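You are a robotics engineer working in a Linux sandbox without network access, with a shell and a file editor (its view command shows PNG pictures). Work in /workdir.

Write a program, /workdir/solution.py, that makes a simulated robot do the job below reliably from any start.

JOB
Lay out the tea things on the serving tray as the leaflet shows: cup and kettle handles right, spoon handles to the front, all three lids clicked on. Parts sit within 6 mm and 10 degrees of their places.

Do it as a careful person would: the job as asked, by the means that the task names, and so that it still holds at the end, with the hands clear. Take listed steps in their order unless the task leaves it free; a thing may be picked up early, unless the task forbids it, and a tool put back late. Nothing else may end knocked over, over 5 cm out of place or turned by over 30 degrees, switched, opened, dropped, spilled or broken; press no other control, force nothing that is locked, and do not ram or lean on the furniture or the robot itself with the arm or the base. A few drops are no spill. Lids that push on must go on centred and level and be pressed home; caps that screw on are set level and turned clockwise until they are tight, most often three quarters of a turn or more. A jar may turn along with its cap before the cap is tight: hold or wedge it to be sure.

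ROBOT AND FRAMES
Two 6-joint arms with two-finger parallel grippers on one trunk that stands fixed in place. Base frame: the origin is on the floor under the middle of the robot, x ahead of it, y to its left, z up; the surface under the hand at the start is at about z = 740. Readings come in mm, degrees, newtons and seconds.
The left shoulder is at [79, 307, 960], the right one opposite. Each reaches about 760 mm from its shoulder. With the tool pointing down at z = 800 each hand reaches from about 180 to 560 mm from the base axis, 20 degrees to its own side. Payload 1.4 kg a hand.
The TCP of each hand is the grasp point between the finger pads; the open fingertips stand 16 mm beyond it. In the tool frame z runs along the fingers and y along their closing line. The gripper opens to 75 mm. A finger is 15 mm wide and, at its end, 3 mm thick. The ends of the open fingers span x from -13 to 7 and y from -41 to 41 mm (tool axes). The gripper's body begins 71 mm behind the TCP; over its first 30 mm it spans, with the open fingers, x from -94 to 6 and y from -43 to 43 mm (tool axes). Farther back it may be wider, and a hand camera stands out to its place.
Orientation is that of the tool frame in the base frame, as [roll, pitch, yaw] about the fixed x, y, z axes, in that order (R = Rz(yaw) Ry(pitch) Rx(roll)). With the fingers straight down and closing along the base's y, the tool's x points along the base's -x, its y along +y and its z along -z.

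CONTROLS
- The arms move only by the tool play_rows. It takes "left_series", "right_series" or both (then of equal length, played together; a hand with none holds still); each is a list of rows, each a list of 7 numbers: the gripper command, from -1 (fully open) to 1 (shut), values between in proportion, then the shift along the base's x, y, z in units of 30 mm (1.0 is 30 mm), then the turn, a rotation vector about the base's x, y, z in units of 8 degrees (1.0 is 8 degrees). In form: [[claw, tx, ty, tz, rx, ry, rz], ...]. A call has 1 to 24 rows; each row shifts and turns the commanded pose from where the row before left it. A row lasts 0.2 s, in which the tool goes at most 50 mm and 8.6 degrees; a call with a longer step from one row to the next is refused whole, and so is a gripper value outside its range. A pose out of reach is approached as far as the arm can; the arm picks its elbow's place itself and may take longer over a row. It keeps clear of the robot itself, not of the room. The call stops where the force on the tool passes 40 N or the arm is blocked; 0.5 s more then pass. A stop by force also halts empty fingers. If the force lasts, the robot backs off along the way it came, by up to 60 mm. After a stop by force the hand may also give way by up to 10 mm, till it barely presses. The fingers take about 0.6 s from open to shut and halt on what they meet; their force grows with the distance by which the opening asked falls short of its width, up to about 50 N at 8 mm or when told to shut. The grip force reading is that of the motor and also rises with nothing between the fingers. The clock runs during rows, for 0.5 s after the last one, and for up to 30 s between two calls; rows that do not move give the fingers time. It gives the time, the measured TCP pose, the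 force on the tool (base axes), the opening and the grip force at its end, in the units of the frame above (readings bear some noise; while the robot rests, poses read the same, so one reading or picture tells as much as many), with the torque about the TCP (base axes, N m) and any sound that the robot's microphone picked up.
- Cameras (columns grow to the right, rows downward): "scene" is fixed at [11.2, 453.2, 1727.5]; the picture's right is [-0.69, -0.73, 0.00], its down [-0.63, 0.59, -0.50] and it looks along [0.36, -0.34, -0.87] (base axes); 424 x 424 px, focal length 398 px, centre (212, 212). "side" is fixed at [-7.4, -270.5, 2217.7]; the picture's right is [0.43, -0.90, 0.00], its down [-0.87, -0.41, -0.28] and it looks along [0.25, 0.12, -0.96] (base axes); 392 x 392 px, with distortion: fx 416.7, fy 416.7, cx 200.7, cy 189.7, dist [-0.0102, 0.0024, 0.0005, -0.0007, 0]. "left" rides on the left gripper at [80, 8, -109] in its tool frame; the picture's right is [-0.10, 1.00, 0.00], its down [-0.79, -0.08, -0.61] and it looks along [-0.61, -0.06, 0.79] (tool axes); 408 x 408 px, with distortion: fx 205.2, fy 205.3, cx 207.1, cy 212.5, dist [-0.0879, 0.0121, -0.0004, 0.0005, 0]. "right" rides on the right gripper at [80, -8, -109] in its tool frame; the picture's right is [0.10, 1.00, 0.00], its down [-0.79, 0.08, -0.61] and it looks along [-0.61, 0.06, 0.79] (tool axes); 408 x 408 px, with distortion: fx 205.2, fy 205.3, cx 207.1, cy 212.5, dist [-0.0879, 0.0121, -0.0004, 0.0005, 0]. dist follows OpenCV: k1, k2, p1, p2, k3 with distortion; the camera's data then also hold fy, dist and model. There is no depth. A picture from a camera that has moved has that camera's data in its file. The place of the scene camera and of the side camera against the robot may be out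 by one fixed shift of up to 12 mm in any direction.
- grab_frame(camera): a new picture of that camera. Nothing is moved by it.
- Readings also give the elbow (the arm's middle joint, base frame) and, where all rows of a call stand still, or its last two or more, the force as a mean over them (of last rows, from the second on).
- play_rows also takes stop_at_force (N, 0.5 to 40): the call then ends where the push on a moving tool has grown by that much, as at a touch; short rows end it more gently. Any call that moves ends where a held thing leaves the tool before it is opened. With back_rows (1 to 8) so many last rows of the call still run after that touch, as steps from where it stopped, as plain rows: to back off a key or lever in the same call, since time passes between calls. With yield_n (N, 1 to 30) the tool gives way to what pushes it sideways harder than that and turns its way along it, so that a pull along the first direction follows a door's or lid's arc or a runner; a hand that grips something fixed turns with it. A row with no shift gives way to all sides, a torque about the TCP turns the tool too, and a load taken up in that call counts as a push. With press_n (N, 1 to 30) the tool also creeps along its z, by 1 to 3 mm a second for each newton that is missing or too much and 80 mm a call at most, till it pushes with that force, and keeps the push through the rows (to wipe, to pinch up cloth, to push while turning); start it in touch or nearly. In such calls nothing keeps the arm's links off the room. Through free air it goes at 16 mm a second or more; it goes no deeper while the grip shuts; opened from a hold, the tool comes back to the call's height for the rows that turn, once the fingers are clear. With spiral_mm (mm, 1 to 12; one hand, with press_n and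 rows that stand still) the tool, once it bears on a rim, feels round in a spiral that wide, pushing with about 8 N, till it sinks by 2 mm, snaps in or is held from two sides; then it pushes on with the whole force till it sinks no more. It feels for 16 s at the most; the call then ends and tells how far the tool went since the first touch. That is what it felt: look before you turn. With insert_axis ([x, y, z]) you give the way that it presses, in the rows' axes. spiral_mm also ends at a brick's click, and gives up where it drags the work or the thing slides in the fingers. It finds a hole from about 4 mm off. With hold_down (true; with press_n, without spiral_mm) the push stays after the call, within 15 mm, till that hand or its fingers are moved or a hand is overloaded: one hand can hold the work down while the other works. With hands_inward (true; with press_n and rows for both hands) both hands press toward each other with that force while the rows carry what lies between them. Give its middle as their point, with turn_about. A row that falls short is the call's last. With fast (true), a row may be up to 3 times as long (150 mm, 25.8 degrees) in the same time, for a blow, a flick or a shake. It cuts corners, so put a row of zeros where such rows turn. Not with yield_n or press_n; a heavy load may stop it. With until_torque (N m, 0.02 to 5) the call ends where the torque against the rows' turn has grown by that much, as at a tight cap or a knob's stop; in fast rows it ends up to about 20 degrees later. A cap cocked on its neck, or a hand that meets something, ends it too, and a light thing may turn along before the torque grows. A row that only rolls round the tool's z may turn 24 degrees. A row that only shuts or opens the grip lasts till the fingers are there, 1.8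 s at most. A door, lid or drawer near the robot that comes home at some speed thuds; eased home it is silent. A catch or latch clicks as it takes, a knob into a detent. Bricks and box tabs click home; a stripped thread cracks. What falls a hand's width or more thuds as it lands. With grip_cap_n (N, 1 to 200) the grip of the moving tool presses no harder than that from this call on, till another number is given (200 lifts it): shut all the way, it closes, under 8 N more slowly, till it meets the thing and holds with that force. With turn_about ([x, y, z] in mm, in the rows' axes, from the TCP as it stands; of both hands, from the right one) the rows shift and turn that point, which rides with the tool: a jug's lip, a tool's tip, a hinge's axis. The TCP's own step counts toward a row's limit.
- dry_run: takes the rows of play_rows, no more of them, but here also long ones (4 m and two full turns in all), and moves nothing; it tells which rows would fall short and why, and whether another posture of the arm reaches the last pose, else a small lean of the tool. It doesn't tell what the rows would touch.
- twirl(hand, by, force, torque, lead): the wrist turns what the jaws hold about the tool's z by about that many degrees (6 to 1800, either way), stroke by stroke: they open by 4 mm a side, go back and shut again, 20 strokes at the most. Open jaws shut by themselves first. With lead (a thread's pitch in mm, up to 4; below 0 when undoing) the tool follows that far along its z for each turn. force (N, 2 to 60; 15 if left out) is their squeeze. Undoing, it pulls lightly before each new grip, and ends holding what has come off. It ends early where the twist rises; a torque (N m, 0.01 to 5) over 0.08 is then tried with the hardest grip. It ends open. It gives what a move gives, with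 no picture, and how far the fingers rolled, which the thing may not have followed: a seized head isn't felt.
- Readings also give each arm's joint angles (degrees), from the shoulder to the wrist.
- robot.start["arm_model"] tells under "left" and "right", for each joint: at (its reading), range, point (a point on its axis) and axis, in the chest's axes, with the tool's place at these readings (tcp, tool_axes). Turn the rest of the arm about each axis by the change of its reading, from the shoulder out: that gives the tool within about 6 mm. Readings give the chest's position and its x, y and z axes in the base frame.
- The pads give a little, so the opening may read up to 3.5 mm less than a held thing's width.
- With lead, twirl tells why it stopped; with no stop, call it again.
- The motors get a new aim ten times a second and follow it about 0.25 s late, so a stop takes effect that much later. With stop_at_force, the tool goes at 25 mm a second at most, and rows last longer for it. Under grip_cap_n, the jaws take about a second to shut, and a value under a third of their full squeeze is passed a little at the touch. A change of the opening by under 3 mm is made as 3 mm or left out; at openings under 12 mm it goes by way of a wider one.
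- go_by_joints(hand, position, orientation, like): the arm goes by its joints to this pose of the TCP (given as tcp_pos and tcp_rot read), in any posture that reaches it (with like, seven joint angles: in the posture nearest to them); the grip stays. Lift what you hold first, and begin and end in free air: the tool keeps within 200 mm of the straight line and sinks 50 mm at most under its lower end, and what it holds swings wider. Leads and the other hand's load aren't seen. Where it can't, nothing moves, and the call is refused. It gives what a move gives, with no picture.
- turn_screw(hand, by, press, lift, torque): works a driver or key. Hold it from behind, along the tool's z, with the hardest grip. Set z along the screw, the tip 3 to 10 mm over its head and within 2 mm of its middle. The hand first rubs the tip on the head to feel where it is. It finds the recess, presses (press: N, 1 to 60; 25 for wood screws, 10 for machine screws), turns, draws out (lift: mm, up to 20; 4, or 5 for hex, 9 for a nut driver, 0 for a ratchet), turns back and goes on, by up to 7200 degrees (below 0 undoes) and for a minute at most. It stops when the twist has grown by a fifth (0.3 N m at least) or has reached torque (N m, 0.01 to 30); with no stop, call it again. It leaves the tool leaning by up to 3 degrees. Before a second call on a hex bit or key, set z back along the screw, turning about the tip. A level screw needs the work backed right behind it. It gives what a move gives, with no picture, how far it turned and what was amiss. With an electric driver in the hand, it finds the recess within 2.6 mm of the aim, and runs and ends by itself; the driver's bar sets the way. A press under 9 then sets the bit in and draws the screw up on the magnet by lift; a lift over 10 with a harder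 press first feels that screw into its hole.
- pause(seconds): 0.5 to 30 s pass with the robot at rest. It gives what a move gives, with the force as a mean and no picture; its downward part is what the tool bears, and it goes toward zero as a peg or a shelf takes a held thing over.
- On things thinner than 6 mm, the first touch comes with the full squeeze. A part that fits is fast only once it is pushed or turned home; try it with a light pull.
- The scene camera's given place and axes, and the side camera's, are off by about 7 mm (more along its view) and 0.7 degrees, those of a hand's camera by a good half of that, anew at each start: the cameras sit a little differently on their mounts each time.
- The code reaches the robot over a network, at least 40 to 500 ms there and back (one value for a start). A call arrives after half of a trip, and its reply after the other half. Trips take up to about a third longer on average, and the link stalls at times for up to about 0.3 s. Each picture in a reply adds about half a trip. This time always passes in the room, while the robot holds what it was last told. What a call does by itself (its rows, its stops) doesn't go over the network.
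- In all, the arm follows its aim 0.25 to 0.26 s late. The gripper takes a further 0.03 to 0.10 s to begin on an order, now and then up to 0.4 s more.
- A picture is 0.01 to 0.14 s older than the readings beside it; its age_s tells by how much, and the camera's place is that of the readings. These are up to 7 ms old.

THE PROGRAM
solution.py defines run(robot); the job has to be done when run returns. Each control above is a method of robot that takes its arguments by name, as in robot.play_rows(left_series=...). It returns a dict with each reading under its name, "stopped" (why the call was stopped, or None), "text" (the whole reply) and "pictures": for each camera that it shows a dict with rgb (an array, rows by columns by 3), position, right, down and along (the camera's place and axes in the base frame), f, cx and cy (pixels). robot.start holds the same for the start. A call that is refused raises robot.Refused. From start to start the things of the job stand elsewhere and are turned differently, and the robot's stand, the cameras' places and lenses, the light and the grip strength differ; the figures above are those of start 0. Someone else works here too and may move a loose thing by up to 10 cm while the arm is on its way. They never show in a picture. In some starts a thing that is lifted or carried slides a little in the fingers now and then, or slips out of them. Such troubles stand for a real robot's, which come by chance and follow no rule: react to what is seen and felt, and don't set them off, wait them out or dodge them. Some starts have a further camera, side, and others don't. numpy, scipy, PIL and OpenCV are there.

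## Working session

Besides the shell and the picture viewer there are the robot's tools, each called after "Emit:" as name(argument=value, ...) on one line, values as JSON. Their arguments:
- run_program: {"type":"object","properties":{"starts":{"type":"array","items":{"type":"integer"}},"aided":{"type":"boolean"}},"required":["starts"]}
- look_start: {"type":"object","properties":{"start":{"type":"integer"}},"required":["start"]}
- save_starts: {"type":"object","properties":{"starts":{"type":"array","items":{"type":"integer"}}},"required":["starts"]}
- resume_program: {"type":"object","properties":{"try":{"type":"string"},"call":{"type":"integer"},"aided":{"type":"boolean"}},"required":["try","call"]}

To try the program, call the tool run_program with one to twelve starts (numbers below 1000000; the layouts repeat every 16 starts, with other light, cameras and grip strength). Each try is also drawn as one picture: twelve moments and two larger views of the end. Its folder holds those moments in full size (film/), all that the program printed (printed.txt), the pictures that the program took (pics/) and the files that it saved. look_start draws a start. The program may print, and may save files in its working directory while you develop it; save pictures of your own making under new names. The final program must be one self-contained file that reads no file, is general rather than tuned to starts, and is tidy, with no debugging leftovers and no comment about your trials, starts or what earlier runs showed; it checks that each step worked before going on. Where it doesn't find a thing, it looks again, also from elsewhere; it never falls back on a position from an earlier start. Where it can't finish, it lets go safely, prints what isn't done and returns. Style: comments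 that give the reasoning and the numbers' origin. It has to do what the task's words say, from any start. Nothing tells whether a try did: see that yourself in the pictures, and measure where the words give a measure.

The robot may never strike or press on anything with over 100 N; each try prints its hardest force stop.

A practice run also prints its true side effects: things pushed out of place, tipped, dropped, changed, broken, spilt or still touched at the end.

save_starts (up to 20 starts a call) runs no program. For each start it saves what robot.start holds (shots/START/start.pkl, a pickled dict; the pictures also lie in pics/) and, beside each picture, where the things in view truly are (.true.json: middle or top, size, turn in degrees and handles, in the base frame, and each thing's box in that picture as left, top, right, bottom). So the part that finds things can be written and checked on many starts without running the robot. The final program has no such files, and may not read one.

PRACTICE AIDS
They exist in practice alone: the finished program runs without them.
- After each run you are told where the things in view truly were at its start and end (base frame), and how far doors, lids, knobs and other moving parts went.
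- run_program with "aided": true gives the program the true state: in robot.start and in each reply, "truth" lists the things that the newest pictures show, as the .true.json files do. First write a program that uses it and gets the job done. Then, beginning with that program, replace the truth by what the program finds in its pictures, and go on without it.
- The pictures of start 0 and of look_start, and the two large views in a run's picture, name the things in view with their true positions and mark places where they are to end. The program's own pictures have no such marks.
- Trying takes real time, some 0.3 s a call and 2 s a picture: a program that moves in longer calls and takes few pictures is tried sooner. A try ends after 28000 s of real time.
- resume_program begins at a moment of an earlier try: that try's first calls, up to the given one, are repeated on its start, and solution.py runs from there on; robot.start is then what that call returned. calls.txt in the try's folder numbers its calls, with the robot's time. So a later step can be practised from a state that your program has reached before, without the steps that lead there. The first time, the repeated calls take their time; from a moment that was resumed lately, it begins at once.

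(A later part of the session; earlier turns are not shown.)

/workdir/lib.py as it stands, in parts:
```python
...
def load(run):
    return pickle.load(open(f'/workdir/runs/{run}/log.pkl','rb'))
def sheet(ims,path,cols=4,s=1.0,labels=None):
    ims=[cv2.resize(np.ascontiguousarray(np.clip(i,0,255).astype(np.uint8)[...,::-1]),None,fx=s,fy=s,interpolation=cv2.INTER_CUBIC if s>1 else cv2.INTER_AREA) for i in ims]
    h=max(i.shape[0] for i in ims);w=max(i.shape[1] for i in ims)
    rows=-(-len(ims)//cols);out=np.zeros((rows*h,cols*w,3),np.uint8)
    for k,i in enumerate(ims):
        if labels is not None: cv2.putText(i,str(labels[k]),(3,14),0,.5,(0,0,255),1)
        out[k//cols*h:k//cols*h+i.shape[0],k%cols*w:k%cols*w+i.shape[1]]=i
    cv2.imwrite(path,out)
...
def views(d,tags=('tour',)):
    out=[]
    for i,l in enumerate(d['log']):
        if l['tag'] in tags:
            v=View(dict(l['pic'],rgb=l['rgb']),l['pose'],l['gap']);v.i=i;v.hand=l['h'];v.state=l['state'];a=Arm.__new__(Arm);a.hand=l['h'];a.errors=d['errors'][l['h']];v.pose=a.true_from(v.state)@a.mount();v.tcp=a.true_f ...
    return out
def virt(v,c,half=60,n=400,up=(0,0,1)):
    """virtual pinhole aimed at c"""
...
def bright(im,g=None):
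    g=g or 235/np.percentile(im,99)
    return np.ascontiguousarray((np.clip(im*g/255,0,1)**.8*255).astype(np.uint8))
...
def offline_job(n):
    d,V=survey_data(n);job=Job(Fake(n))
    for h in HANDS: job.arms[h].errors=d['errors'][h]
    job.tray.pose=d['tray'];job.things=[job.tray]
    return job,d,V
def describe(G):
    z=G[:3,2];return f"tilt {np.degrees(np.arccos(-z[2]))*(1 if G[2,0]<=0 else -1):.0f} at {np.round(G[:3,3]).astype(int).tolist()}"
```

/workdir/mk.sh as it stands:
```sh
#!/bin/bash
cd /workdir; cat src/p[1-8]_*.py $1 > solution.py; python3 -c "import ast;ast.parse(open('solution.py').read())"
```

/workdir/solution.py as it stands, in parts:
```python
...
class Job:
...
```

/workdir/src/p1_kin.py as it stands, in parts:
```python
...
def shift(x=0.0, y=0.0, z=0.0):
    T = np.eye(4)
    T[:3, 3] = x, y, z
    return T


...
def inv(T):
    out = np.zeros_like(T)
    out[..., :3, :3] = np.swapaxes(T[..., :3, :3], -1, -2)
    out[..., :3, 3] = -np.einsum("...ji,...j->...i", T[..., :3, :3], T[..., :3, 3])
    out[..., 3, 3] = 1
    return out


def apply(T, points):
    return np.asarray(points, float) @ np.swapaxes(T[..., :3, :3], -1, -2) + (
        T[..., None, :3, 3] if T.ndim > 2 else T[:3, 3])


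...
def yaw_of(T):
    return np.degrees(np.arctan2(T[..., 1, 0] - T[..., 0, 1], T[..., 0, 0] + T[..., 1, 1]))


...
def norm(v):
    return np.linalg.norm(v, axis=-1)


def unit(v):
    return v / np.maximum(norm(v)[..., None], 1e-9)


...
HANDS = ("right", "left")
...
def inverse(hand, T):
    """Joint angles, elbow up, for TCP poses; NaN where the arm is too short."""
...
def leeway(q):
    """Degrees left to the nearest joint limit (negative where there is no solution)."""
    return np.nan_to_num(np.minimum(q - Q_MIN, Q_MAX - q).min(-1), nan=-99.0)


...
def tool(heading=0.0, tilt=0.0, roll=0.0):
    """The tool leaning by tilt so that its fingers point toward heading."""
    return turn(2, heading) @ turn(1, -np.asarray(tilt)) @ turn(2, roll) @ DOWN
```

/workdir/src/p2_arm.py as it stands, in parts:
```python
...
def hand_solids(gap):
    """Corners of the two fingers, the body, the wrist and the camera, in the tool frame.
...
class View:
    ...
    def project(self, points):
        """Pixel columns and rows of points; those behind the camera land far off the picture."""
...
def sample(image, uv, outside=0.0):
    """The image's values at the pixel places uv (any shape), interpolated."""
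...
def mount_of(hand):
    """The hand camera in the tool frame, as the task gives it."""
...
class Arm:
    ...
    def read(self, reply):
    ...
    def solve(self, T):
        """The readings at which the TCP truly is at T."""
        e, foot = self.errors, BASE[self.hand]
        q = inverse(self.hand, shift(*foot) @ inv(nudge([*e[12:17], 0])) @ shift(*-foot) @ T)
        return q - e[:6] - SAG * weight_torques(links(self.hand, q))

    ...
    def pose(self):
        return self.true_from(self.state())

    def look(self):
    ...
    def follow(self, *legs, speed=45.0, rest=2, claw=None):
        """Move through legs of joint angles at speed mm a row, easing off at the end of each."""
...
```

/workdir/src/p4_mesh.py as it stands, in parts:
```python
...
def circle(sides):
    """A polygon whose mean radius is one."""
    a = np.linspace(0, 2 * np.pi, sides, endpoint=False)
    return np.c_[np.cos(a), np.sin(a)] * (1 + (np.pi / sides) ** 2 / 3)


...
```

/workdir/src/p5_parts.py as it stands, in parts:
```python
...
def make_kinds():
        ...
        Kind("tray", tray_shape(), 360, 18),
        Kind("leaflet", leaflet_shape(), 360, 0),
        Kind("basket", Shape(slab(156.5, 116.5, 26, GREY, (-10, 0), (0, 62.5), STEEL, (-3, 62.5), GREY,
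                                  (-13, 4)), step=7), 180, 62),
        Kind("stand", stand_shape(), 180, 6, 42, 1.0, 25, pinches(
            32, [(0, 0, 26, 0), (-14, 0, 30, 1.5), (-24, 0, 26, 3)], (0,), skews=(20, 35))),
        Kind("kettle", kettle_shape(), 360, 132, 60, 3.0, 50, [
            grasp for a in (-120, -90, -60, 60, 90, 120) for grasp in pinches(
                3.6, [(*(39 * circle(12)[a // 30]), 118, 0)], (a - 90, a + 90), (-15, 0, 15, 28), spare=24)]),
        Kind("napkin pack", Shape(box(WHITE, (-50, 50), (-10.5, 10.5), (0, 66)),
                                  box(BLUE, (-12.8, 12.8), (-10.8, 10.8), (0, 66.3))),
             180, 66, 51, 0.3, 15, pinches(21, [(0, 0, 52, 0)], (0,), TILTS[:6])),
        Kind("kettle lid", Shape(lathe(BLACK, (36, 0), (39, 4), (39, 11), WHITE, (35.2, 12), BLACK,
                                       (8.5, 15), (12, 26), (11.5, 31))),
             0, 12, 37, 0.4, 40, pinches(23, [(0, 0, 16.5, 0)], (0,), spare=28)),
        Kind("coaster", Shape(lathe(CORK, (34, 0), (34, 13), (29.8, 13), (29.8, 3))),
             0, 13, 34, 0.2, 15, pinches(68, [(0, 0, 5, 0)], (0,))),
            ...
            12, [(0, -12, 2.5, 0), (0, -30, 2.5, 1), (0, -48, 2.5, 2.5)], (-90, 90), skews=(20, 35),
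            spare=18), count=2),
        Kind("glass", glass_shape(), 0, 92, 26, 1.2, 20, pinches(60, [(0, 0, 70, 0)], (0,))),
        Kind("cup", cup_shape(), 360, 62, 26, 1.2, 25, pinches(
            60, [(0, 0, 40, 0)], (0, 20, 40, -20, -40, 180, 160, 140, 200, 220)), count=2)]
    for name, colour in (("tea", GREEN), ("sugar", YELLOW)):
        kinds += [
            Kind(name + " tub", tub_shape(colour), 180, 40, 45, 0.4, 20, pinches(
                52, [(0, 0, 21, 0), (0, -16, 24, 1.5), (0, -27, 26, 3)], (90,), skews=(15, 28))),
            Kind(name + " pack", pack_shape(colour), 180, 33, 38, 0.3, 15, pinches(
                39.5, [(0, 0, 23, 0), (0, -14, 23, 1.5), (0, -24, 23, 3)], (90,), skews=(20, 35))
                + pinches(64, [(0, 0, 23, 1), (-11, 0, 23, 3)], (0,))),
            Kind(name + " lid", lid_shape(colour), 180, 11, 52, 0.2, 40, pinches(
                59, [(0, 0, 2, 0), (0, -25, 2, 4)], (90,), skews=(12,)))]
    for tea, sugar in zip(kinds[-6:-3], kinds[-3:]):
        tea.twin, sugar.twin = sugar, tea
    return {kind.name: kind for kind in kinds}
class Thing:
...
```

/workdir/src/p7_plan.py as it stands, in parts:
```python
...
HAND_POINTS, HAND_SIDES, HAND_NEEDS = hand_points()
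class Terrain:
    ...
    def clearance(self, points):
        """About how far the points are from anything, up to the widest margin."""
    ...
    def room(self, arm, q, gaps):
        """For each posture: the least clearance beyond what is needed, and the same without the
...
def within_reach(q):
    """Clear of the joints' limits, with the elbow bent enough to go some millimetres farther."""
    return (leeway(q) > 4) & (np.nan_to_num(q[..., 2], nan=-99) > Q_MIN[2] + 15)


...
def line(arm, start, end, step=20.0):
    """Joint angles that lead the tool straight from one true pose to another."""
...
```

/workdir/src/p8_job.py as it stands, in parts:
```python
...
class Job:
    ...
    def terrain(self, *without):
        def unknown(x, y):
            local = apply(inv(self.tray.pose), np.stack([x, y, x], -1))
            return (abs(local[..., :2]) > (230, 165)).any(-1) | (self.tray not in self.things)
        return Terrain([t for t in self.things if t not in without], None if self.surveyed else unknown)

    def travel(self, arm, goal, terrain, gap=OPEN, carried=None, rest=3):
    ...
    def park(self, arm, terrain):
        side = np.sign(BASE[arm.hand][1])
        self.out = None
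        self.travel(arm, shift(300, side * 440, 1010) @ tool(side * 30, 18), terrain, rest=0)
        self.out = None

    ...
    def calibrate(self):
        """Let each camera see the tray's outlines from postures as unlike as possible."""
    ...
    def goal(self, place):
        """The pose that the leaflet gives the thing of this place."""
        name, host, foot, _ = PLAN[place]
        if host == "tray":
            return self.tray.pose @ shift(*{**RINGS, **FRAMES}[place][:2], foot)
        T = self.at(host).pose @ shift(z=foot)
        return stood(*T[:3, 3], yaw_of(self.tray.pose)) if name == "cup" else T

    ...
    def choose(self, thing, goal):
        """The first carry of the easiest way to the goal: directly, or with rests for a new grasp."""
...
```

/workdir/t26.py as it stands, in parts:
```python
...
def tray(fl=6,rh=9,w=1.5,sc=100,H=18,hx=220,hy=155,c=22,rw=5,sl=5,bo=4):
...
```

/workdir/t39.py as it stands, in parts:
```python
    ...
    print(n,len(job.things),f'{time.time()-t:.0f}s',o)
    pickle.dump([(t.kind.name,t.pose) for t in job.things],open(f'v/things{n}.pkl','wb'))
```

```bash
cd /workdir && python3 - <<'E'
s=open('src/p5_parts.py').read()
s=s.replace("3.6, [(*(39 * circle(12)[a // 30]), 118, 0)], (a - 90, a + 90), (-15, 0, 15, 28), spare=24)]),","6, [(*(37 * circle(12)[a // 30]), 118, 0)], (a - 90, a + 90), (0, 15, 28, 38), spare=30)]),")
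s=s.replace("skews=(15, 28)","skews=(12, 20)")
open('src/p5_parts.py','w').write(s)
E
cat > t41.py <<'E'
from lib import *
for n in map(int,sys.argv[1:]):
    job,d,V=offline_job(n);job.things=[Thing(job.kinds[a],P) for a,P in pickle.load(open(f'v/things{n}.pkl','rb'))];job.tray=job.things[0];job.surveyed=True
    t0=time.time();o=f'{n}: '
    for place,(name,host,foot,mouth) in PLAN.items():
        c=[t for t in job.things if t.kind.name==name and not t.place]
        if not c: o+=f'{place} MISSING|';continue
        try: goal=job.goal(place)
        except StopIteration: continue
        G=shift(z=16)@goal if 'pack' in place else goal
        ms=[(job.choose(t,G),t) for t in c];ms=[m for m in ms if m[0]]
        o+=place.replace('left ','L').replace('right ','R').replace('sugar','s').replace('tea','t').replace('kettle','k')
        th=c[0]
        if not ms: o+=' NONE!!'
        else:
            m,th=min(ms,key=lambda m:m[0].cost);o+=f' {m.cost:.0f}'
            for hop in range(4):
                if m is None: o+=' LOST!!';break
                z=m.open[:3,2];o+=f"{m.arm.hand[0]}{np.degrees(np.arccos(-z[2]))*(1 if m.open[2,0]<=0 else -1):.0f}"+('s' if abs(m.open-m.shut).max()>0 else '')
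                if m.stage is None: break
                th.pose=m.stage@m.spin;o+=f'>{np.round(m.stage[:2,3]).astype(int).tolist()}'.replace(' ','');m=job.choose(th,G)
        th.pose=goal;th.place=place;o+='|'
    print(o,f'{time.time()-t0:.0f}s')
E
(OMP_NUM_THREADS=1 python3 t41.py 0 1 2 3 4 5 6 7 > v/o1.txt & OMP_NUM_THREADS=1 python3 t41.py 8 9 10 11 12 13 14 15 > v/o2.txt; wait); cat v/o1.txt v/o2.txt
```

```text
0: stand 11r46s|t 2r15|s 1r15|k NONE!!|s pack 6r38|t pack 11r46>[326,160]l15|napkins 1l0|s lid NONE!!|t lid 6r38|k lid 2l28|Lsaucer NONE!!|Rsaucer NONE!!|coaster NONE!!|sweet NONE!!|Lspoon NONE!!|Rspoon NONE!!|glass 2l15|Lcup 2r28|Rcup 4r0| 7s
1: stand NONE!!|t 2r28|s 1r15|k NONE!!|s pack 14r52s|t pack 3r38|napkins 1l0|s lid NONE!!|t lid 11r15>[458,-460]r38|k lid 2l28|Lsaucer NONE!!|Rsaucer NONE!!|coaster NONE!!|sweet NONE!!|Lspoon NONE!!|Rspoon NONE!!|glass 2l28|Lcup 2r15|Rcup 3r-20| 7s
2: stand 13r46s|t 4r28|s 2r15|k 7l28>[602,241]l28|s pack 7r52|t pack 3r38|napkins 1l0|s lid NONE!!|t lid 11r15>[482,-490]r38|k lid 2l28|Lsaucer 3r56|Rsaucer NONE!!|coaster 1r0|sweet NONE!!|Lspoon NONE!!|Rspoon NONE!!|glass 1l0|Lcup 2r28|Rcup 2r0| 7s
3: stand 3r38|t 2r15|s 3r15|k NONE!!|s pack 13r52>[314,222]l15|t pack NONE!!|napkins 1l0|s lid NONE!!|t lid 11r15>[554,-402]r38|k lid 2l28|Lsaucer NONE!!|Rsaucer NONE!!|coaster 2r-20|sweet NONE!!|Lspoon NONE!!|Rspoon NONE!!|glass 2l15|Lcup 2r15|Rcup 3r15| 8s
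4: stand 3r46|t 2r28|s 1r15|k 4l15|s pack 7r46|t pack 2r38|napkins 1l0|s lid NONE!!|t lid 6r28|k lid 2l28|Lsaucer 5r50|Rsaucer NONE!!|coaster 2r-20|sweet NONE!!|Lspoon NONE!!|Rspoon NONE!!|glass 1l15|Lcup 2r28|Rcup 1r15| 5s
5: stand 10r46s|t 2r15|s 1r15|k 7l28>[554,147]l28|s pack 9r38>[326,147]l15|t pack 2r28|napkins 1l0|s lid NONE!!|t lid 11r15>[506,-513]r38|k lid 2l28|Lsaucer NONE!!|Rsaucer NONE!!|coaster NONE!!|sweet NONE!!|Lspoon NONE!!|Rspoon NONE!!|glass 2l28|Lcup 1r15|Rcup 2r15| 7s
6: stand 14r46s>[458,-69]l28|t 6r15>[386,27]l15|s 2r28|k 8l28>[614,255]l28|s pack 7r46|t pack 8r38>[386,171]l15|napkins 1l0|s lid NONE!!|t lid 12r15>[578,-393]r38|k lid 3l28|Lsaucer 3r56|Rsaucer 5r50|coaster 1r0|sweet NONE!!|Lspoon NONE!!|Rspoon NONE!!|glass 1l15|Lcup 2r28|Rcup 1r0| 6s
7: stand NONE!!|t 5r28|s NONE!!|k NONE!!|s pack 6r46|t pack 3r46|napkins 1l0|s lid NONE!!|t lid 12r15>[566,-257]r38|k lid 3l38|Lsaucer 3r56|Rsaucer NONE!!|coaster 1r0|sweet NONE!!|Lspoon NONE!!|Rspoon NONE!!|glass 1l15|Lcup 2r28|Rcup 6r38>[554,-224]r15| 7s
8: stand NONE!!|t 7r28s|s 1r15|k NONE!!|s pack 3r0|t pack 2r38|napkins 1l0|s lid NONE!!|t lid 11r15>[530,-458]r38|k lid 3l28|Lsaucer NONE!!|Rsaucer NONE!!|coaster NONE!!|sweet NONE!!|Lspoon NONE!!|Rspoon NONE!!|glass 2l15|Lcup 1r15|Rcup 1r15| 6s
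9: stand 7r38>[434,-52]l0|t 6r38|s 2r28|k NONE!!|s pack 7r38|t pack 3r46|napkins 1l0|s lid NONE!!|t lid 11r15>[290,-496]r38|k lid 2l28|Lsaucer 3r56|Rsaucer NONE!!|coaster 1r15|sweet NONE!!|Lspoon NONE!!|Rspoon NONE!!|glass 1l0|Lcup 2r28|Rcup 1r0| 8s
10: stand 5r46|t 1r15|s NONE!!|k NONE!!|s pack 10r46>[302,109]l15|t pack 1r15|napkins 1l0|s lid NONE!!|t lid 11r0>[518,-431]r38|k lid 2l28|Lsaucer NONE!!|Rsaucer NONE!!|coaster NONE!!|sweet NONE!!|Lspoon NONE!!|Rspoon NONE!!|glass 2l28|Lcup 2r-20|Rcup 1r0| 8s
11: stand 11r46s|t NONE!!|s 1r15|k 2l0|s pack 5r46|t pack 5r28|napkins 1l0|s lid NONE!!|t lid 11r15>[554,-243]r38|k lid 2l28|Lsaucer NONE!!|Rsaucer NONE!!|coaster 14r-20>[230,-231]l28>[554,135]l15|sweet NONE!!|Lspoon NONE!!|Rspoon NONE!!|glass 1l15|Lcup 2r28|Rcup 5r15>[338,63]l0| 7s
12: stand NONE!!|tea MISSING|s 4r28|k 7l28>[578,326]l28|s pack 7r46|napkins 1l0|s lid NONE!!|k lid 2l28|Lsaucer 3r56|Rsaucer 5l50|coaster 1r0|sweet NONE!!|Lspoon NONE!!|Rspoon NONE!!|glass 1l0|Lcup 2r38|Rcup 1r0| 6s
13: stand 7r46|t 3r28|s 1r15|k NONE!!|s pack 8r15>[338,44]l15|t pack 6r15>[338,68]l15|napkins 1l0|s lid NONE!!|t lid 11r15>[530,-385]r38|k lid 2l28|Lsaucer 5r50|Rsaucer NONE!!|coaster 2r-20|sweet NONE!!|Lspoon NONE!!|Rspoon NONE!!|glass 1l15|Lcup 2r28|Rcup 1r15| 6s
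14: stand 3r28|t 1r15|s 1r15|k 2l15|s pack 4r0|t pack 2r28|napkins 1l0|s lid NONE!!|t lid 11r0>[518,-397]r38|k lid 2l28|Lsaucer NONE!!|Rsaucer NONE!!|coaster NONE!!|sweet NONE!!|Lspoon NONE!!|Rspoon NONE!!|glass 2l15|Lcup 3r-20|Rcup 2r-20| 5s
15: stand 13r46s|t 2r15|s 1r15|k NONE!!|s pack 7r38|t pack 9r46>[314,143]l0|napkins 1l0|s lid NONE!!|t lid 6r28|k lid 2l28|Lsaucer NONE!!|Rsaucer NONE!!|coaster 2r-20|sweet NONE!!|Lspoon NONE!!|Rspoon NONE!!|glass 1l15|Lcup 2r15|Rcup 3r28| 7s
```

```bash
cd /workdir && cat >> lib.py <<'E'
def why(job,thing,pose,grasps,gaps,top=3):
    ter=job.terrain(thing);k=thing.kind;out=[]
    for arm in job.arms.values():
        P=(pose@grasps).reshape(-1,4,4);g=np.broadcast_to(gaps[:,None],grasps.shape[:2]).ravel()
        q=arm.solve(P);ab=arm.solve(shift(z=45)@P@shift(z=-k.entry));ok=within_reach(q)&(leeway(ab)>2)
        s=f'{arm.hand[0]}: reach {within_reach(q).sum()}/{ok.sum()}/{len(P)}'
        if ok.any():
            I=np.flatnonzero(ok);T=P[I];pts=apply(T,HAND_POINTS)+HAND_SIDES[:,None]*(T[:,:3,1]*g[I,None]/2)[:,None]
            sl=ter.clearance(pts)-HAND_NEEDS;r=ter.room(arm,q[I],g[I])[0]
            for i in np.argsort(-r)[:top]:
                j=sl[i].argmin();s+=f'\n    f{I[i]//grasps.shape[1]} {describe(T[i])} room {r[i]:.1f} hand {sl[i,j]:.1f} pt {np.round(HAND_POINTS[j]).astype(int).tolist()} w {np.round(pts[i,j]).astype(int).tolist()} q {np.round(q[I[i]]).astype(int).tolist()}'
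        else:
            i=leeway(q).argmax();s+=f' best q {np.round(q[i]).tolist()} {describe(P[i])}'
        out.append(s)
    return '\n  '.join(out)
def job_at(n,upto):
    job,d,V=offline_job(n);job.things=[Thing(job.kinds[a],P) for a,P in pickle.load(open(f'v/things{n}.pkl','rb'))];job.tray=job.things[0];job.surveyed=True
    for place,(name,host,foot,mouth) in PLAN.items():
        c=[t for t in job.things if t.kind.name==name and not t.place]
        if place==upto: return job,c,job.goal(place)
        c[0].pose=job.goal(place);c[0].place=place
E
cat > t42.py <<'E'
from lib import *
for a in sys.argv[1:]:
    n,place=a.split(':');job,c,goal=job_at(int(n),place);th=c[0];k=th.kind
    print(a,np.round(th.pose[:2,3]),round(float(yaw_of(th.pose))),'\n PICK',why(job,th,th.pose,k.opens,k.openings,2),'\n PUT',why(job,th,goal,k.shuts,k.widths+RELEASE,2))
E
python3 t42.py 0:kettle "0:sugar lid" 0:sweet "0:left spoon" 0:coaster "0:right saucer"
```

```text
0:kettle [430. 454.] -85 
 PICK r: reach 0/0/48 best q [nan, nan, nan, nan, nan, nan] tilt 0 at [394, 467, 879]
  l: reach 34/33/48
    f3 tilt 38 at [392, 463, 880] room 17.0 hand 17.0 pt [-94, -46, -101] w [439, 455, 1017] q [19, 9, 33, -71, -24, -38]
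    f2 tilt 28 at [393, 464, 880] room 17.0 hand 17.0 pt [-94, -46, -101] w [449, 477, 1014] q [22, 13, 24, -59, -16, -37] 
 PUT r: reach 32/31/48
    f0 tilt 0 at [356, -71, 880] room 17.0 hand 17.0 pt [-94, -46, -101] w [444, -15, 981] q [39, 35, -8, -25, 0, -19]
    f1 tilt 15 at [355, -73, 881] room 17.0 hand 17.0 pt [-94, -46, -101] w [428, -41, 1003] q [37, 22, 11, -45, -6, -21]
  l: reach 17/14/48
    f0 tilt 0 at [356, -71, 880] room 17.0 hand 17.0 pt [-94, -46, -101] w [444, -15, 981] q [-46, 46, -27, -20, 2, -103]
    f5 tilt 15 at [360, -64, 881] room 17.0 hand 17.0 pt [-94, -46, -101] w [287, -96, 1003] q [-50, 47, -30, -23, 17, 72]
0:sugar lid [ 568. -536.] 94 
 PICK r: reach 31/31/76
    f6 tilt 28 at [562, -538, 759] room 1.5 hand 1.5 pt [7, -3, 16] w [575, -577, 742] q [-29, 66, -36, -50, -19, -41]
    f9 tilt 38 at [561, -539, 759] room 1.5 hand 1.5 pt [7, -3, 16] w [577, -576, 742] q [-31, 60, -20, -67, -26, -40]
  l: reach 0/0/76 best q [nan, nan, nan, nan, nan, nan] tilt -35 at [566, -537, 762] 
 PUT r: reach 34/34/76
    f32 tilt 52 at [374, 30, 796] room 2.1 hand 2.1 pt [-42, -13, -20] w [384, -17, 841] q [57, 36, 23, -91, 42, 46]
    f33 tilt 52 at [374, 30, 796] room 2.1 hand 2.1 pt [-42, -13, -20] w [384, -17, 841] q [57, 36, 23, -91, 42, 46]
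  l: reach 34/34/76
    f32 tilt 52 at [374, 30, 796] room 2.1 hand 2.1 pt [-42, -13, -20] w [384, -17, 841] q [-52, 28, 39, -107, -35, -35]
    f33 tilt 52 at [374, 30, 796] room 2.1 hand 2.1 pt [-42, -13, -20] w [384, -17, 841] q [-52, 28, 39, -107, -35, -35]
0:sweet [531. 123.] 84 
 PICK r: reach 11/11/58
    f14 tilt 46 at [530, 115, 761] room -8.7 hand -8.7 pt [108, -32, -92] w [548, -29, 747] q [35, 77, -52, -59, -33, -38]
    f19 tilt 52 at [530, 115, 760] room -24.2 hand -24.2 pt [108, -32, -92] w [548, -27, 732] q [34, 73, -39, -72, -38, -36]
  l: reach 34/32/58
    f2 tilt -0 at [531, 126, 761] room 4.6 hand 4.6 pt [-10, -3, 16] w [508, 118, 745] q [-25, 69, -44, -26, 2, 73]
    f3 tilt 15 at [530, 118, 762] room 4.6 hand 4.6 pt [7, 3, 16] w [508, 118, 745] q [-21, 66, -40, -23, -12, -104] 
 PUT r: reach 31/31/58
    f10 tilt 38 at [291, -125, 768] room -0.9 hand -0.9 pt [7, 0, 16] w [279, -120, 751] q [24, 18, 55, -90, -34, -58]
    f11 tilt 38 at [291, -125, 768] room -0.9 hand -0.9 pt [7, 0, 16] w [279, -120, 751] q [24, 18, 55, -90, -34, -58]
  l: reach 27/27/58
    f2 tilt 0 at [291, -114, 767] room -1.1 hand -1.1 pt [6, 46, -66] w [338, -109, 833] q [-63, 68, -43, -26, 3, 30]
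    f9 tilt 38 at [292, -110, 768] room -3.1 hand -3.1 pt [-19, 46, -66] w [338, -85, 832] q [-56, 40, 17, -91, 23, 31]
0:left spoon [588. -16.] -2 
 PICK r: reach 41/41/174
    f36 tilt 28 at [583, -33, 760] room 2.0 hand 2.0 pt [7, -3, 16] w [613, -53, 742] q [25, 74, -51, -47, -13, -25]
    f39 tilt 38 at [585, -35, 759] room 2.0 hand 2.0 pt [7, -3, 16] w [612, -41, 742] q [21, 68, -37, -59, -27, -39]
  l: reach 22/22/174
    f11 tilt 38 at [585, -21, 759] room 2.0 hand 2.0 pt [7, -3, 16] w [560, -34, 742] q [-27, 78, -57, -51, 28, 40]
    f71 tilt 38 at [583, -40, 759] room 0.3 hand 0.3 pt [108, -32, -92] w [479, 61, 765] q [-30, 73, -46, -63, 18, 23] 
 PUT r: reach 97/96/174
    f88 tilt -20 at [215, 111, 768] room -0.4 hand -0.4 pt [-13, 3, 16] w [222, 125, 748] q [58, 65, -31, -22, -18, 58]
    f30 tilt -20 at [233, 111, 768] room -0.4 hand -0.4 pt [-13, 3, 16] w [240, 124, 748] q [56, 68, -37, -19, -17, 56]
  l: reach 92/92/174
    f30 tilt -20 at [233, 111, 768] room -0.4 hand -0.4 pt [-13, 3, 16] w [240, 124, 748] q [-35, 38, 24, -45, 14, -31]
    f88 tilt -20 at [215, 111, 768] room -0.4 hand -0.4 pt [-13, 3, 16] w [222, 125, 748] q [-37, 36, 28, -48, 14, -32]
0:coaster [ 404. -568.] 1 
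 PICK r: reach 112/110/216
    f4 tilt 28 at [404, -562, 762] room 4.1 hand 4.1 pt [7, 3, 16] w [445, -563, 744] q [-33, 41, 11, -68, 23, 53]
    f3 tilt 15 at [404, -563, 762] room 4.1 hand 4.1 pt [7, 3, 16] w [445, -560, 744] q [-38, 46, 0, -55, 12, 51]
  l: reach 0/0/216 best q [nan, nan, nan, nan, nan, nan] tilt -35 at [406, -568, 765] 
 PUT r: reach 113/113/216
    f0 tilt -35 at [220, -118, 772] room -0.9 hand -1.1 pt [6, -26, -66] w [165, -165, 829] q [15, 26, 63, -88, -35, 93]
    f1 tilt -20 at [219, -116, 770] room -0.9 hand -0.9 pt [-13, 0, 16] w [256, -103, 751] q [25, 21, 55, -73, -20, 86]
  l: reach 110/109/216
    f5 tilt 38 at [224, -111, 768] room -2.0 hand -2.0 pt [97, 32, -102] w [347, -38, 789] q [-60, 44, 6, -61, 39, 75]
    f1 tilt -20 at [219, -116, 770] room -5.1 hand -5.1 pt [-80, -26, -66] w [334, -95, 805] q [-56, 46, 5, -56, 22, -99]
0:right saucer [ 243. -498.] 0 
 PICK r: reach 39/31/144
    f4 tilt -50 at [276, -461, 761] room 0.7 hand 0.7 pt [-13, 3, 16] w [282, -474, 741] q [-18, 52, 11, -32, 43, 40]
    f5 tilt -50 at [198, -521, 761] room 0.6 hand 0.6 pt [-13, -3, 16] w [208, -530, 741] q [-82, 46, 22, -44, -45, -30]
  l: reach 0/0/144 best q [nan, nan, nan, nan, nan, nan] tilt 62 at [189, -501, 759] 
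 PUT r: reach 36/34/144
    f5 tilt 50 at [240, -23, 767] room -77.7 hand -77.7 pt [108, -32, -92] w [130, -111, 801] q [33, 34, 56, -124, -39, 48]
    f3 tilt 56 at [240, -25, 766] room -88.0 hand -88.0 pt [108, -32, -92] w [130, -117, 791] q [31, 39, 58, -135, -44, 50]
  l: reach 34/32/144
    f4 tilt 50 at [286, 54, 767] room -21.8 hand -21.8 pt [-94, 46, -66] w [402, 10, 774] q [-32, 62, -13, -19, 44, 43]
    f4 tilt 50 at [278, 64, 767] room -21.8 hand -21.8 pt [-82, 46, -66] w [392, 61, 774] q [-28, 52, 6, -38, 49, 29]
```

```bash
cd /workdir && cat > ex6.py <<'E'

import pickle,time
def pack_view(v,tag,**k): return dict(tag=tag,h=v.arm.hand,rgb=v.rgb.astype(np.uint8),pose=v.pose,state=v.state,gap=v.gap,pic=dict(f=v.focal[0],fy=v.focal[1],cx=v.centre[0]+.5,cy=v.centre[1]+.5,dist=v.dist),**k)
def run(robot):
    job=Job(robot);job.calibrate();log=[]
    L,R=job.arms['left'],job.arms['right'];ter=job.terrain()
    job.travel(L,shift(380,250,930)@tool(-60,30),ter);job.out=None
    def go(arm,T,gap=75): arm.follow(arm.solve(T)[None],rest=5,claw=1-2*gap/75)
    job.travel(R,shift(380,-100,900)@tool(0,0),ter)
    for cam,heading,tilt,z in ((0,-90,88,960),(1,-90,60,1000)):
        # camera of the left hand, below, looking along -y
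        T=tool(heading,tilt);T[:3,3]=(380,40,z) if cam==0 else (380,30,z-30)
        T=tool(heading,tilt-35,0) if cam==0 else tool(heading,20,180-0)
        if cam==1: break
        T=tool(-90,80,0);T[:3,3]=(380,20,1000)
        print(np.round(L.solve(T)));go(L,T)
        for yaw,gap in ((0,75),(45,75),(90,75),(135,75),(-45,75),(-80,75),(-80,30),(90,30),(0,30)):
            G=shift(380,-100,900)@tool(0,0,yaw)@shift(44)
            q=R.solve(G)
            if leeway(q)<2: print('skip',yaw);continue
            go(R,G,gap);log.append(pack_view(L.look(),'hand',other=R.pose,ogap=R.gap))
    pickle.dump(dict(log=log,errors={h:job.arms[h].errors for h in HANDS},tray=job.tray.pose),open('log.pkl','wb'))
E
cat > t43.py <<'E'
from lib import *
T=tool(-90,80,0);T[:3,3]=(380,20,1000);print(inverse('left',T));C=T@mount_of('left');print(np.round(C,2))
for yaw in (0,45,90,135,-45,-80): print(np.round(inverse('right',shift(380,-100,900)@tool(0,0,yaw)@shift(44))))
E
python3 t43.py
```

```text
[ -21.16064049    7.24401467   34.20475734 -105.41502027   66.69388143
   24.16126802]
[[ 1.0000e+00 -8.0000e-02 -6.0000e-02  3.8790e+02]
 [-2.0000e-02  4.7000e-01 -8.8000e-01  1.4193e+02]
 [ 1.0000e-01  8.8000e-01  4.6000e-01  9.4026e+02]
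 [ 0.0000e+00  0.0000e+00  0.0000e+00  1.0000e+00]]
[ 32.  25.   2. -27.   0.  32.]
[ 32.  25.   2. -27.   0. -13.]
[ 32.  25.   2. -27.   0. -58.]
[  32.   25.    2.  -27.    0. -103.]
[ 32.  25.   2. -27.   0.  77.]
[ 32.  25.   2. -27.   0. 112.]
```

```bash
cd /workdir && cat > ex6.py <<'E'

import pickle,time
def pack_view(v,tag,**k): return dict(tag=tag,h=v.arm.hand,rgb=v.rgb.astype(np.uint8),pose=v.pose,state=v.state,gap=v.gap,pic=dict(f=v.focal[0],fy=v.focal[1],cx=v.centre[0]+.5,cy=v.centre[1]+.5,dist=v.dist),**k)
def run(robot):
    job=Job(robot);job.calibrate();log=[]
    L,R=job.arms['left'],job.arms['right'];ter=job.terrain()
    job.park(L,ter)
    def go(arm,T,gap=75): arm.follow(arm.solve(T)[None],rest=5,claw=1-2*gap/75)
    def G(roll): return shift(420,60,885)@tool(45,85,roll)
    job.travel(R,G(0),ter)
    for heading,tilt in ((-45,20),(-75,45)):
        T=tool(heading,tilt);s=T[:3,:3]@unit(np.array([-.2,0,.96]));T[:3,3]=apply(G(0),(-20,0,-50))-s*275-T[:3,:3]@mount_of('left')[:3,3]
        print(np.round(T[:3,3]),np.round(L.solve(T)));go(L,T)
        for roll,gap in ((0,75),(0,30),(45,75),(90,75),(-45,75),(-90,75),(-90,30),(0,60)):
            go(R,G(roll),gap);log.append(pack_view(L.look(),'hand',other=R.pose,ogap=R.gap))
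    pickle.dump(dict(log=log,errors={h:job.arms[h].errors for h in HANDS},tray=job.tray.pose),open('log.pkl','wb'))
E
cat > t43.py <<'E'
from lib import *
def G(roll): return shift(420,60,885)@tool(45,85,roll)
for heading,tilt in ((-45,20),(-75,45)):
        T=tool(heading,tilt);s=T[:3,:3]@unit(np.array([-.2,0,.96]));T[:3,3]=apply(G(0),(-20,0,-50))-s*275-T[:3,:3]@mount_of('left')[:3,3]
        print(np.round(T[:3,3]),np.round(inverse('left',T)))
        for r in (0,45,90,-45,-90):
            a=apply(G(r),HAND_POINTS);b=apply(T,HAND_POINTS);print(r,np.round(inverse('right',G(r))),norm(a[:,None]-b).min())
E
python3 t43.py; ./mk.sh ex6.py
```

```text
[ 358.   43. 1067.] [-41.  23. -34.  -9.   1.   4.]
0 [  45.   34.   45. -164.    0.    0.] 65.33525562656844
45 [  50.   37.   45. -167.    5.  -45.] 60.3450108239609
90 [  52.   44.   44. -173.    7.  -89.] 113.26765219396377
-45 [  40.   37.   45. -167.   -5.   45.] 82.69961877686927
-90 [  38.   44.   44. -173.   -7.   89.] 116.60254221833573
[ 354.  117. 1039.] [-20.  -4.  11. -37.  35.  45.]
0 [  45.   34.   45. -164.    0.    0.] 68.70139066417686
45 [  50.   37.   45. -167.    5.  -45.] 70.71953763137526
90 [  52.   44.   44. -173.    7.  -89.] 99.11661854968979
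-45 [  40.   37.   45. -167.   -5.   45.] 114.54184326580337
-90 [  38.   44.   44. -173.   -7.   89.] 125.44148358229596
```

Emit:
run_program(starts=[3], aided=true)

```text
start 3: the program ran to its end; ended at 201 s after 90 calls; force stops 0; side effects: none; picture: runs/013_start3/film.png
truly, at the start (base frame, mm): serving tray middle [302.0, 45.0, 749.0], turned -90.0 degrees; small guest kettle middle [458.0, 501.0, 810.0], turned -81.0 degrees; small fluted glass middle [281.0, 530.0, 790.0], turned -81.0 degrees; banded napkin pack middle [314.0, 423.0, 777.0], turned 9.0 degrees; rimmed cork coaster middle [377.0, -518.0, 746.0], turned 113.0 degrees; round napkin stand middle [635.0, -523.0, 768.0], turned -14.0 degrees; blue-rimmed saucer middle [209.0, -308.0, 748.0], turned -85.0 degrees; blue-banded cup middle [354.0, -266.0, 771.0], turned -150.0 degrees; black-handled spoon middle [518.0, 47.0, 745.0], turned 1.0 degrees; blue-rimmed saucer middle [200.0, -512.0, 748.0], turned -178.0 degrees; blue-banded cup middle [367.0, -404.0, 771.0], turned 175.0 degrees; black-handled spoon middle [566.0, 29.0, 745.0], turned 0.0 degrees; pink tea tub middle [480.0, -283.0, 760.0], turned -92.0 degrees; tea bag pack middle [778.0, -351.0, 757.0], turned 6.0 degrees; pink sugar tub middle [555.0, -168.0, 760.0], turned 6.0 degrees; sugar sachet pack middle [715.0, -249.0, 757.0], turned 158.0 degrees
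truly, at the end (base frame, mm): serving tray middle [302.0, 45.0, 749.0], turned -90.0 degrees; small guest kettle middle [458.0, 501.0, 810.0], turned -81.0 degrees; small fluted glass middle [281.0, 530.0, 790.0], turned -81.0 degrees; banded napkin pack middle [314.0, 423.0, 777.0], turned 9.0 degrees; rimmed cork coaster middle [377.0, -518.0, 746.0], turned 113.0 degrees; round napkin stand middle [635.0, -523.0, 768.0], turned -14.0 degrees; blue-rimmed saucer middle [209.0, -308.0, 748.0], turned -85.0 degrees; blue-banded cup middle [354.0, -266.0, 771.0], turned -150.0 degrees; black-handled spoon middle [518.0, 47.0, 745.0], turned 1.0 degrees; blue-rimmed saucer middle [200.0, -512.0, 748.0], turned -178.0 degrees; blue-banded cup middle [367.0, -404.0, 771.0], turned 175.0 degrees; black-handled spoon middle [566.0, 29.0, 745.0], turned 0.0 degrees; pink tea tub middle [480.0, -283.0, 760.0], turned -92.0 degrees; tea bag pack middle [778.0, -351.0, 757.0], turned 6.0 degrees; pink sugar tub middle [555.0, -168.0, 760.0], turned 6.0 degrees; sugar sachet pack middle [715.0, -249.0, 757.0], turned 158.0 degrees
[ 358.   43. 1067.] [-40.  23. -35.  -6.   3.   6.]
[ 354.  117. 1039.] [-20.  -4.  11. -35.  37.  46.]
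```

```bash
cd /workdir && cat > t44.py <<'E'
from lib import *
d=load('013_start3');V=views(d,('hand',));ims=[];lab=[]
for v in V:
    l=d['log'][v.i];G=l['other'];w=virt(v,apply(G,(-15,0,-60)),125,480,up=G[:3,2]);im=bright(w.rgb,2.2)
    for s in hand_solids(l['ogap']):
        uv=w.project(apply(G,s)).astype(np.float32);cv2.polylines(im,[np.round(cv2.convexHull(uv)*16).astype(np.int32)],True,(255,0,0),1,cv2.LINE_AA,4)
    if v.i in(0,1,2,3,5,6,8,10,15): ims.append(im);lab.append(v.i)
sheet(ims,'v/a.png',3,1,lab)
E
python3 t44.py
```

```text
(no output)
```

View /workdir/v/a.png

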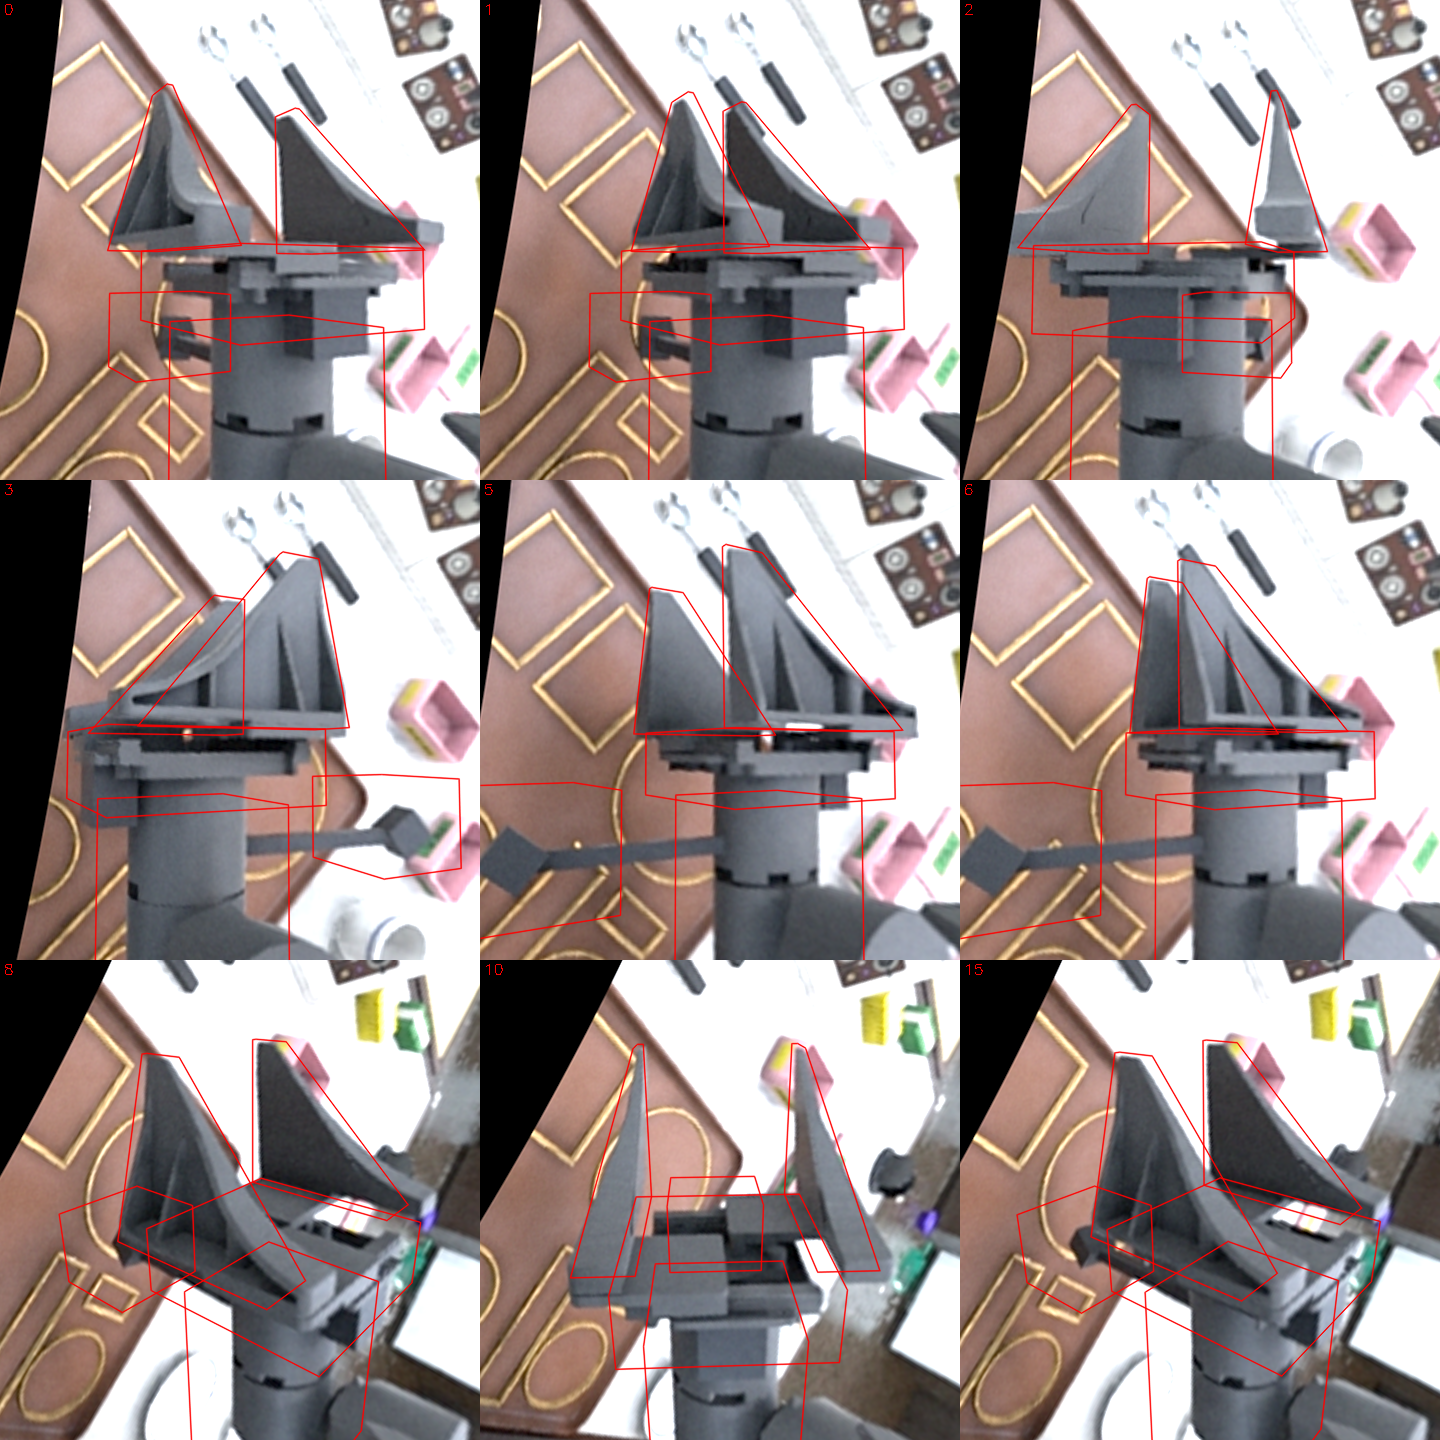

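```bash
cd /workdir && cat > t45.py <<'E'
from lib import *
d=load('013_start3');V=views(d,('hand',));ims=[];lab=[]
def rect(v,f,xr,zr,s=3):
    G=d['log'][v.i]['other'];X,Z=np.meshgrid(np.arange(*xr,1/s),np.arange(zr[1],zr[0],-1/s))
    P=f(X,Z);im=bright(sample(v.rgb,v.project(apply(G,P.reshape(-1,3)).reshape(P.shape))),2.2)
    for x in range(xr[0],xr[1],20):
        cv2.line(im,((x-xr[0])*s,0),((x-xr[0])*s,2000),(255,0,0) if x else (0,160,0),1);cv2.putText(im,str(x),((x-xr[0])*s+2,12),0,.4,(0,0,255))
    for z in range(zr[0],zr[1],20):
        cv2.line(im,(0,(zr[1]-z)*s),(2000,(zr[1]-z)*s),(255,0,0) if z else (0,160,0),1);cv2.putText(im,str(z),(2,(zr[1]-z)*s-2),0,.4,(0,0,255))
    print(v.i,np.round(apply(inv(G),v.eye)));return im
ims=[rect(V[3],lambda X,Z:np.stack([X,0*X,Z],-1),(-120,120),(-200,40)),rect(V[5],lambda X,Z:np.stack([X,0*X,Z],-1),(-120,120),(-200,40)),
 rect(V[0],lambda X,Z:np.stack([X,0*X-37.5*np.sign(apply(inv(d['log'][0]['other']),V[0].eye)[1]),Z],-1),(-120,120),(-200,40)),rect(V[10],lambda X,Z:np.stack([0*X-44,X,Z],-1),(-120,120),(-200,40))]
sheet(ims,'v/a.png',2,1)
E
python3 t45.py
```

```text
3 [-140. -249.  -76.]
5 [139. 248. -76.]
0 [-251.  138.  -74.]
10 [-264.   11.   43.]
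```

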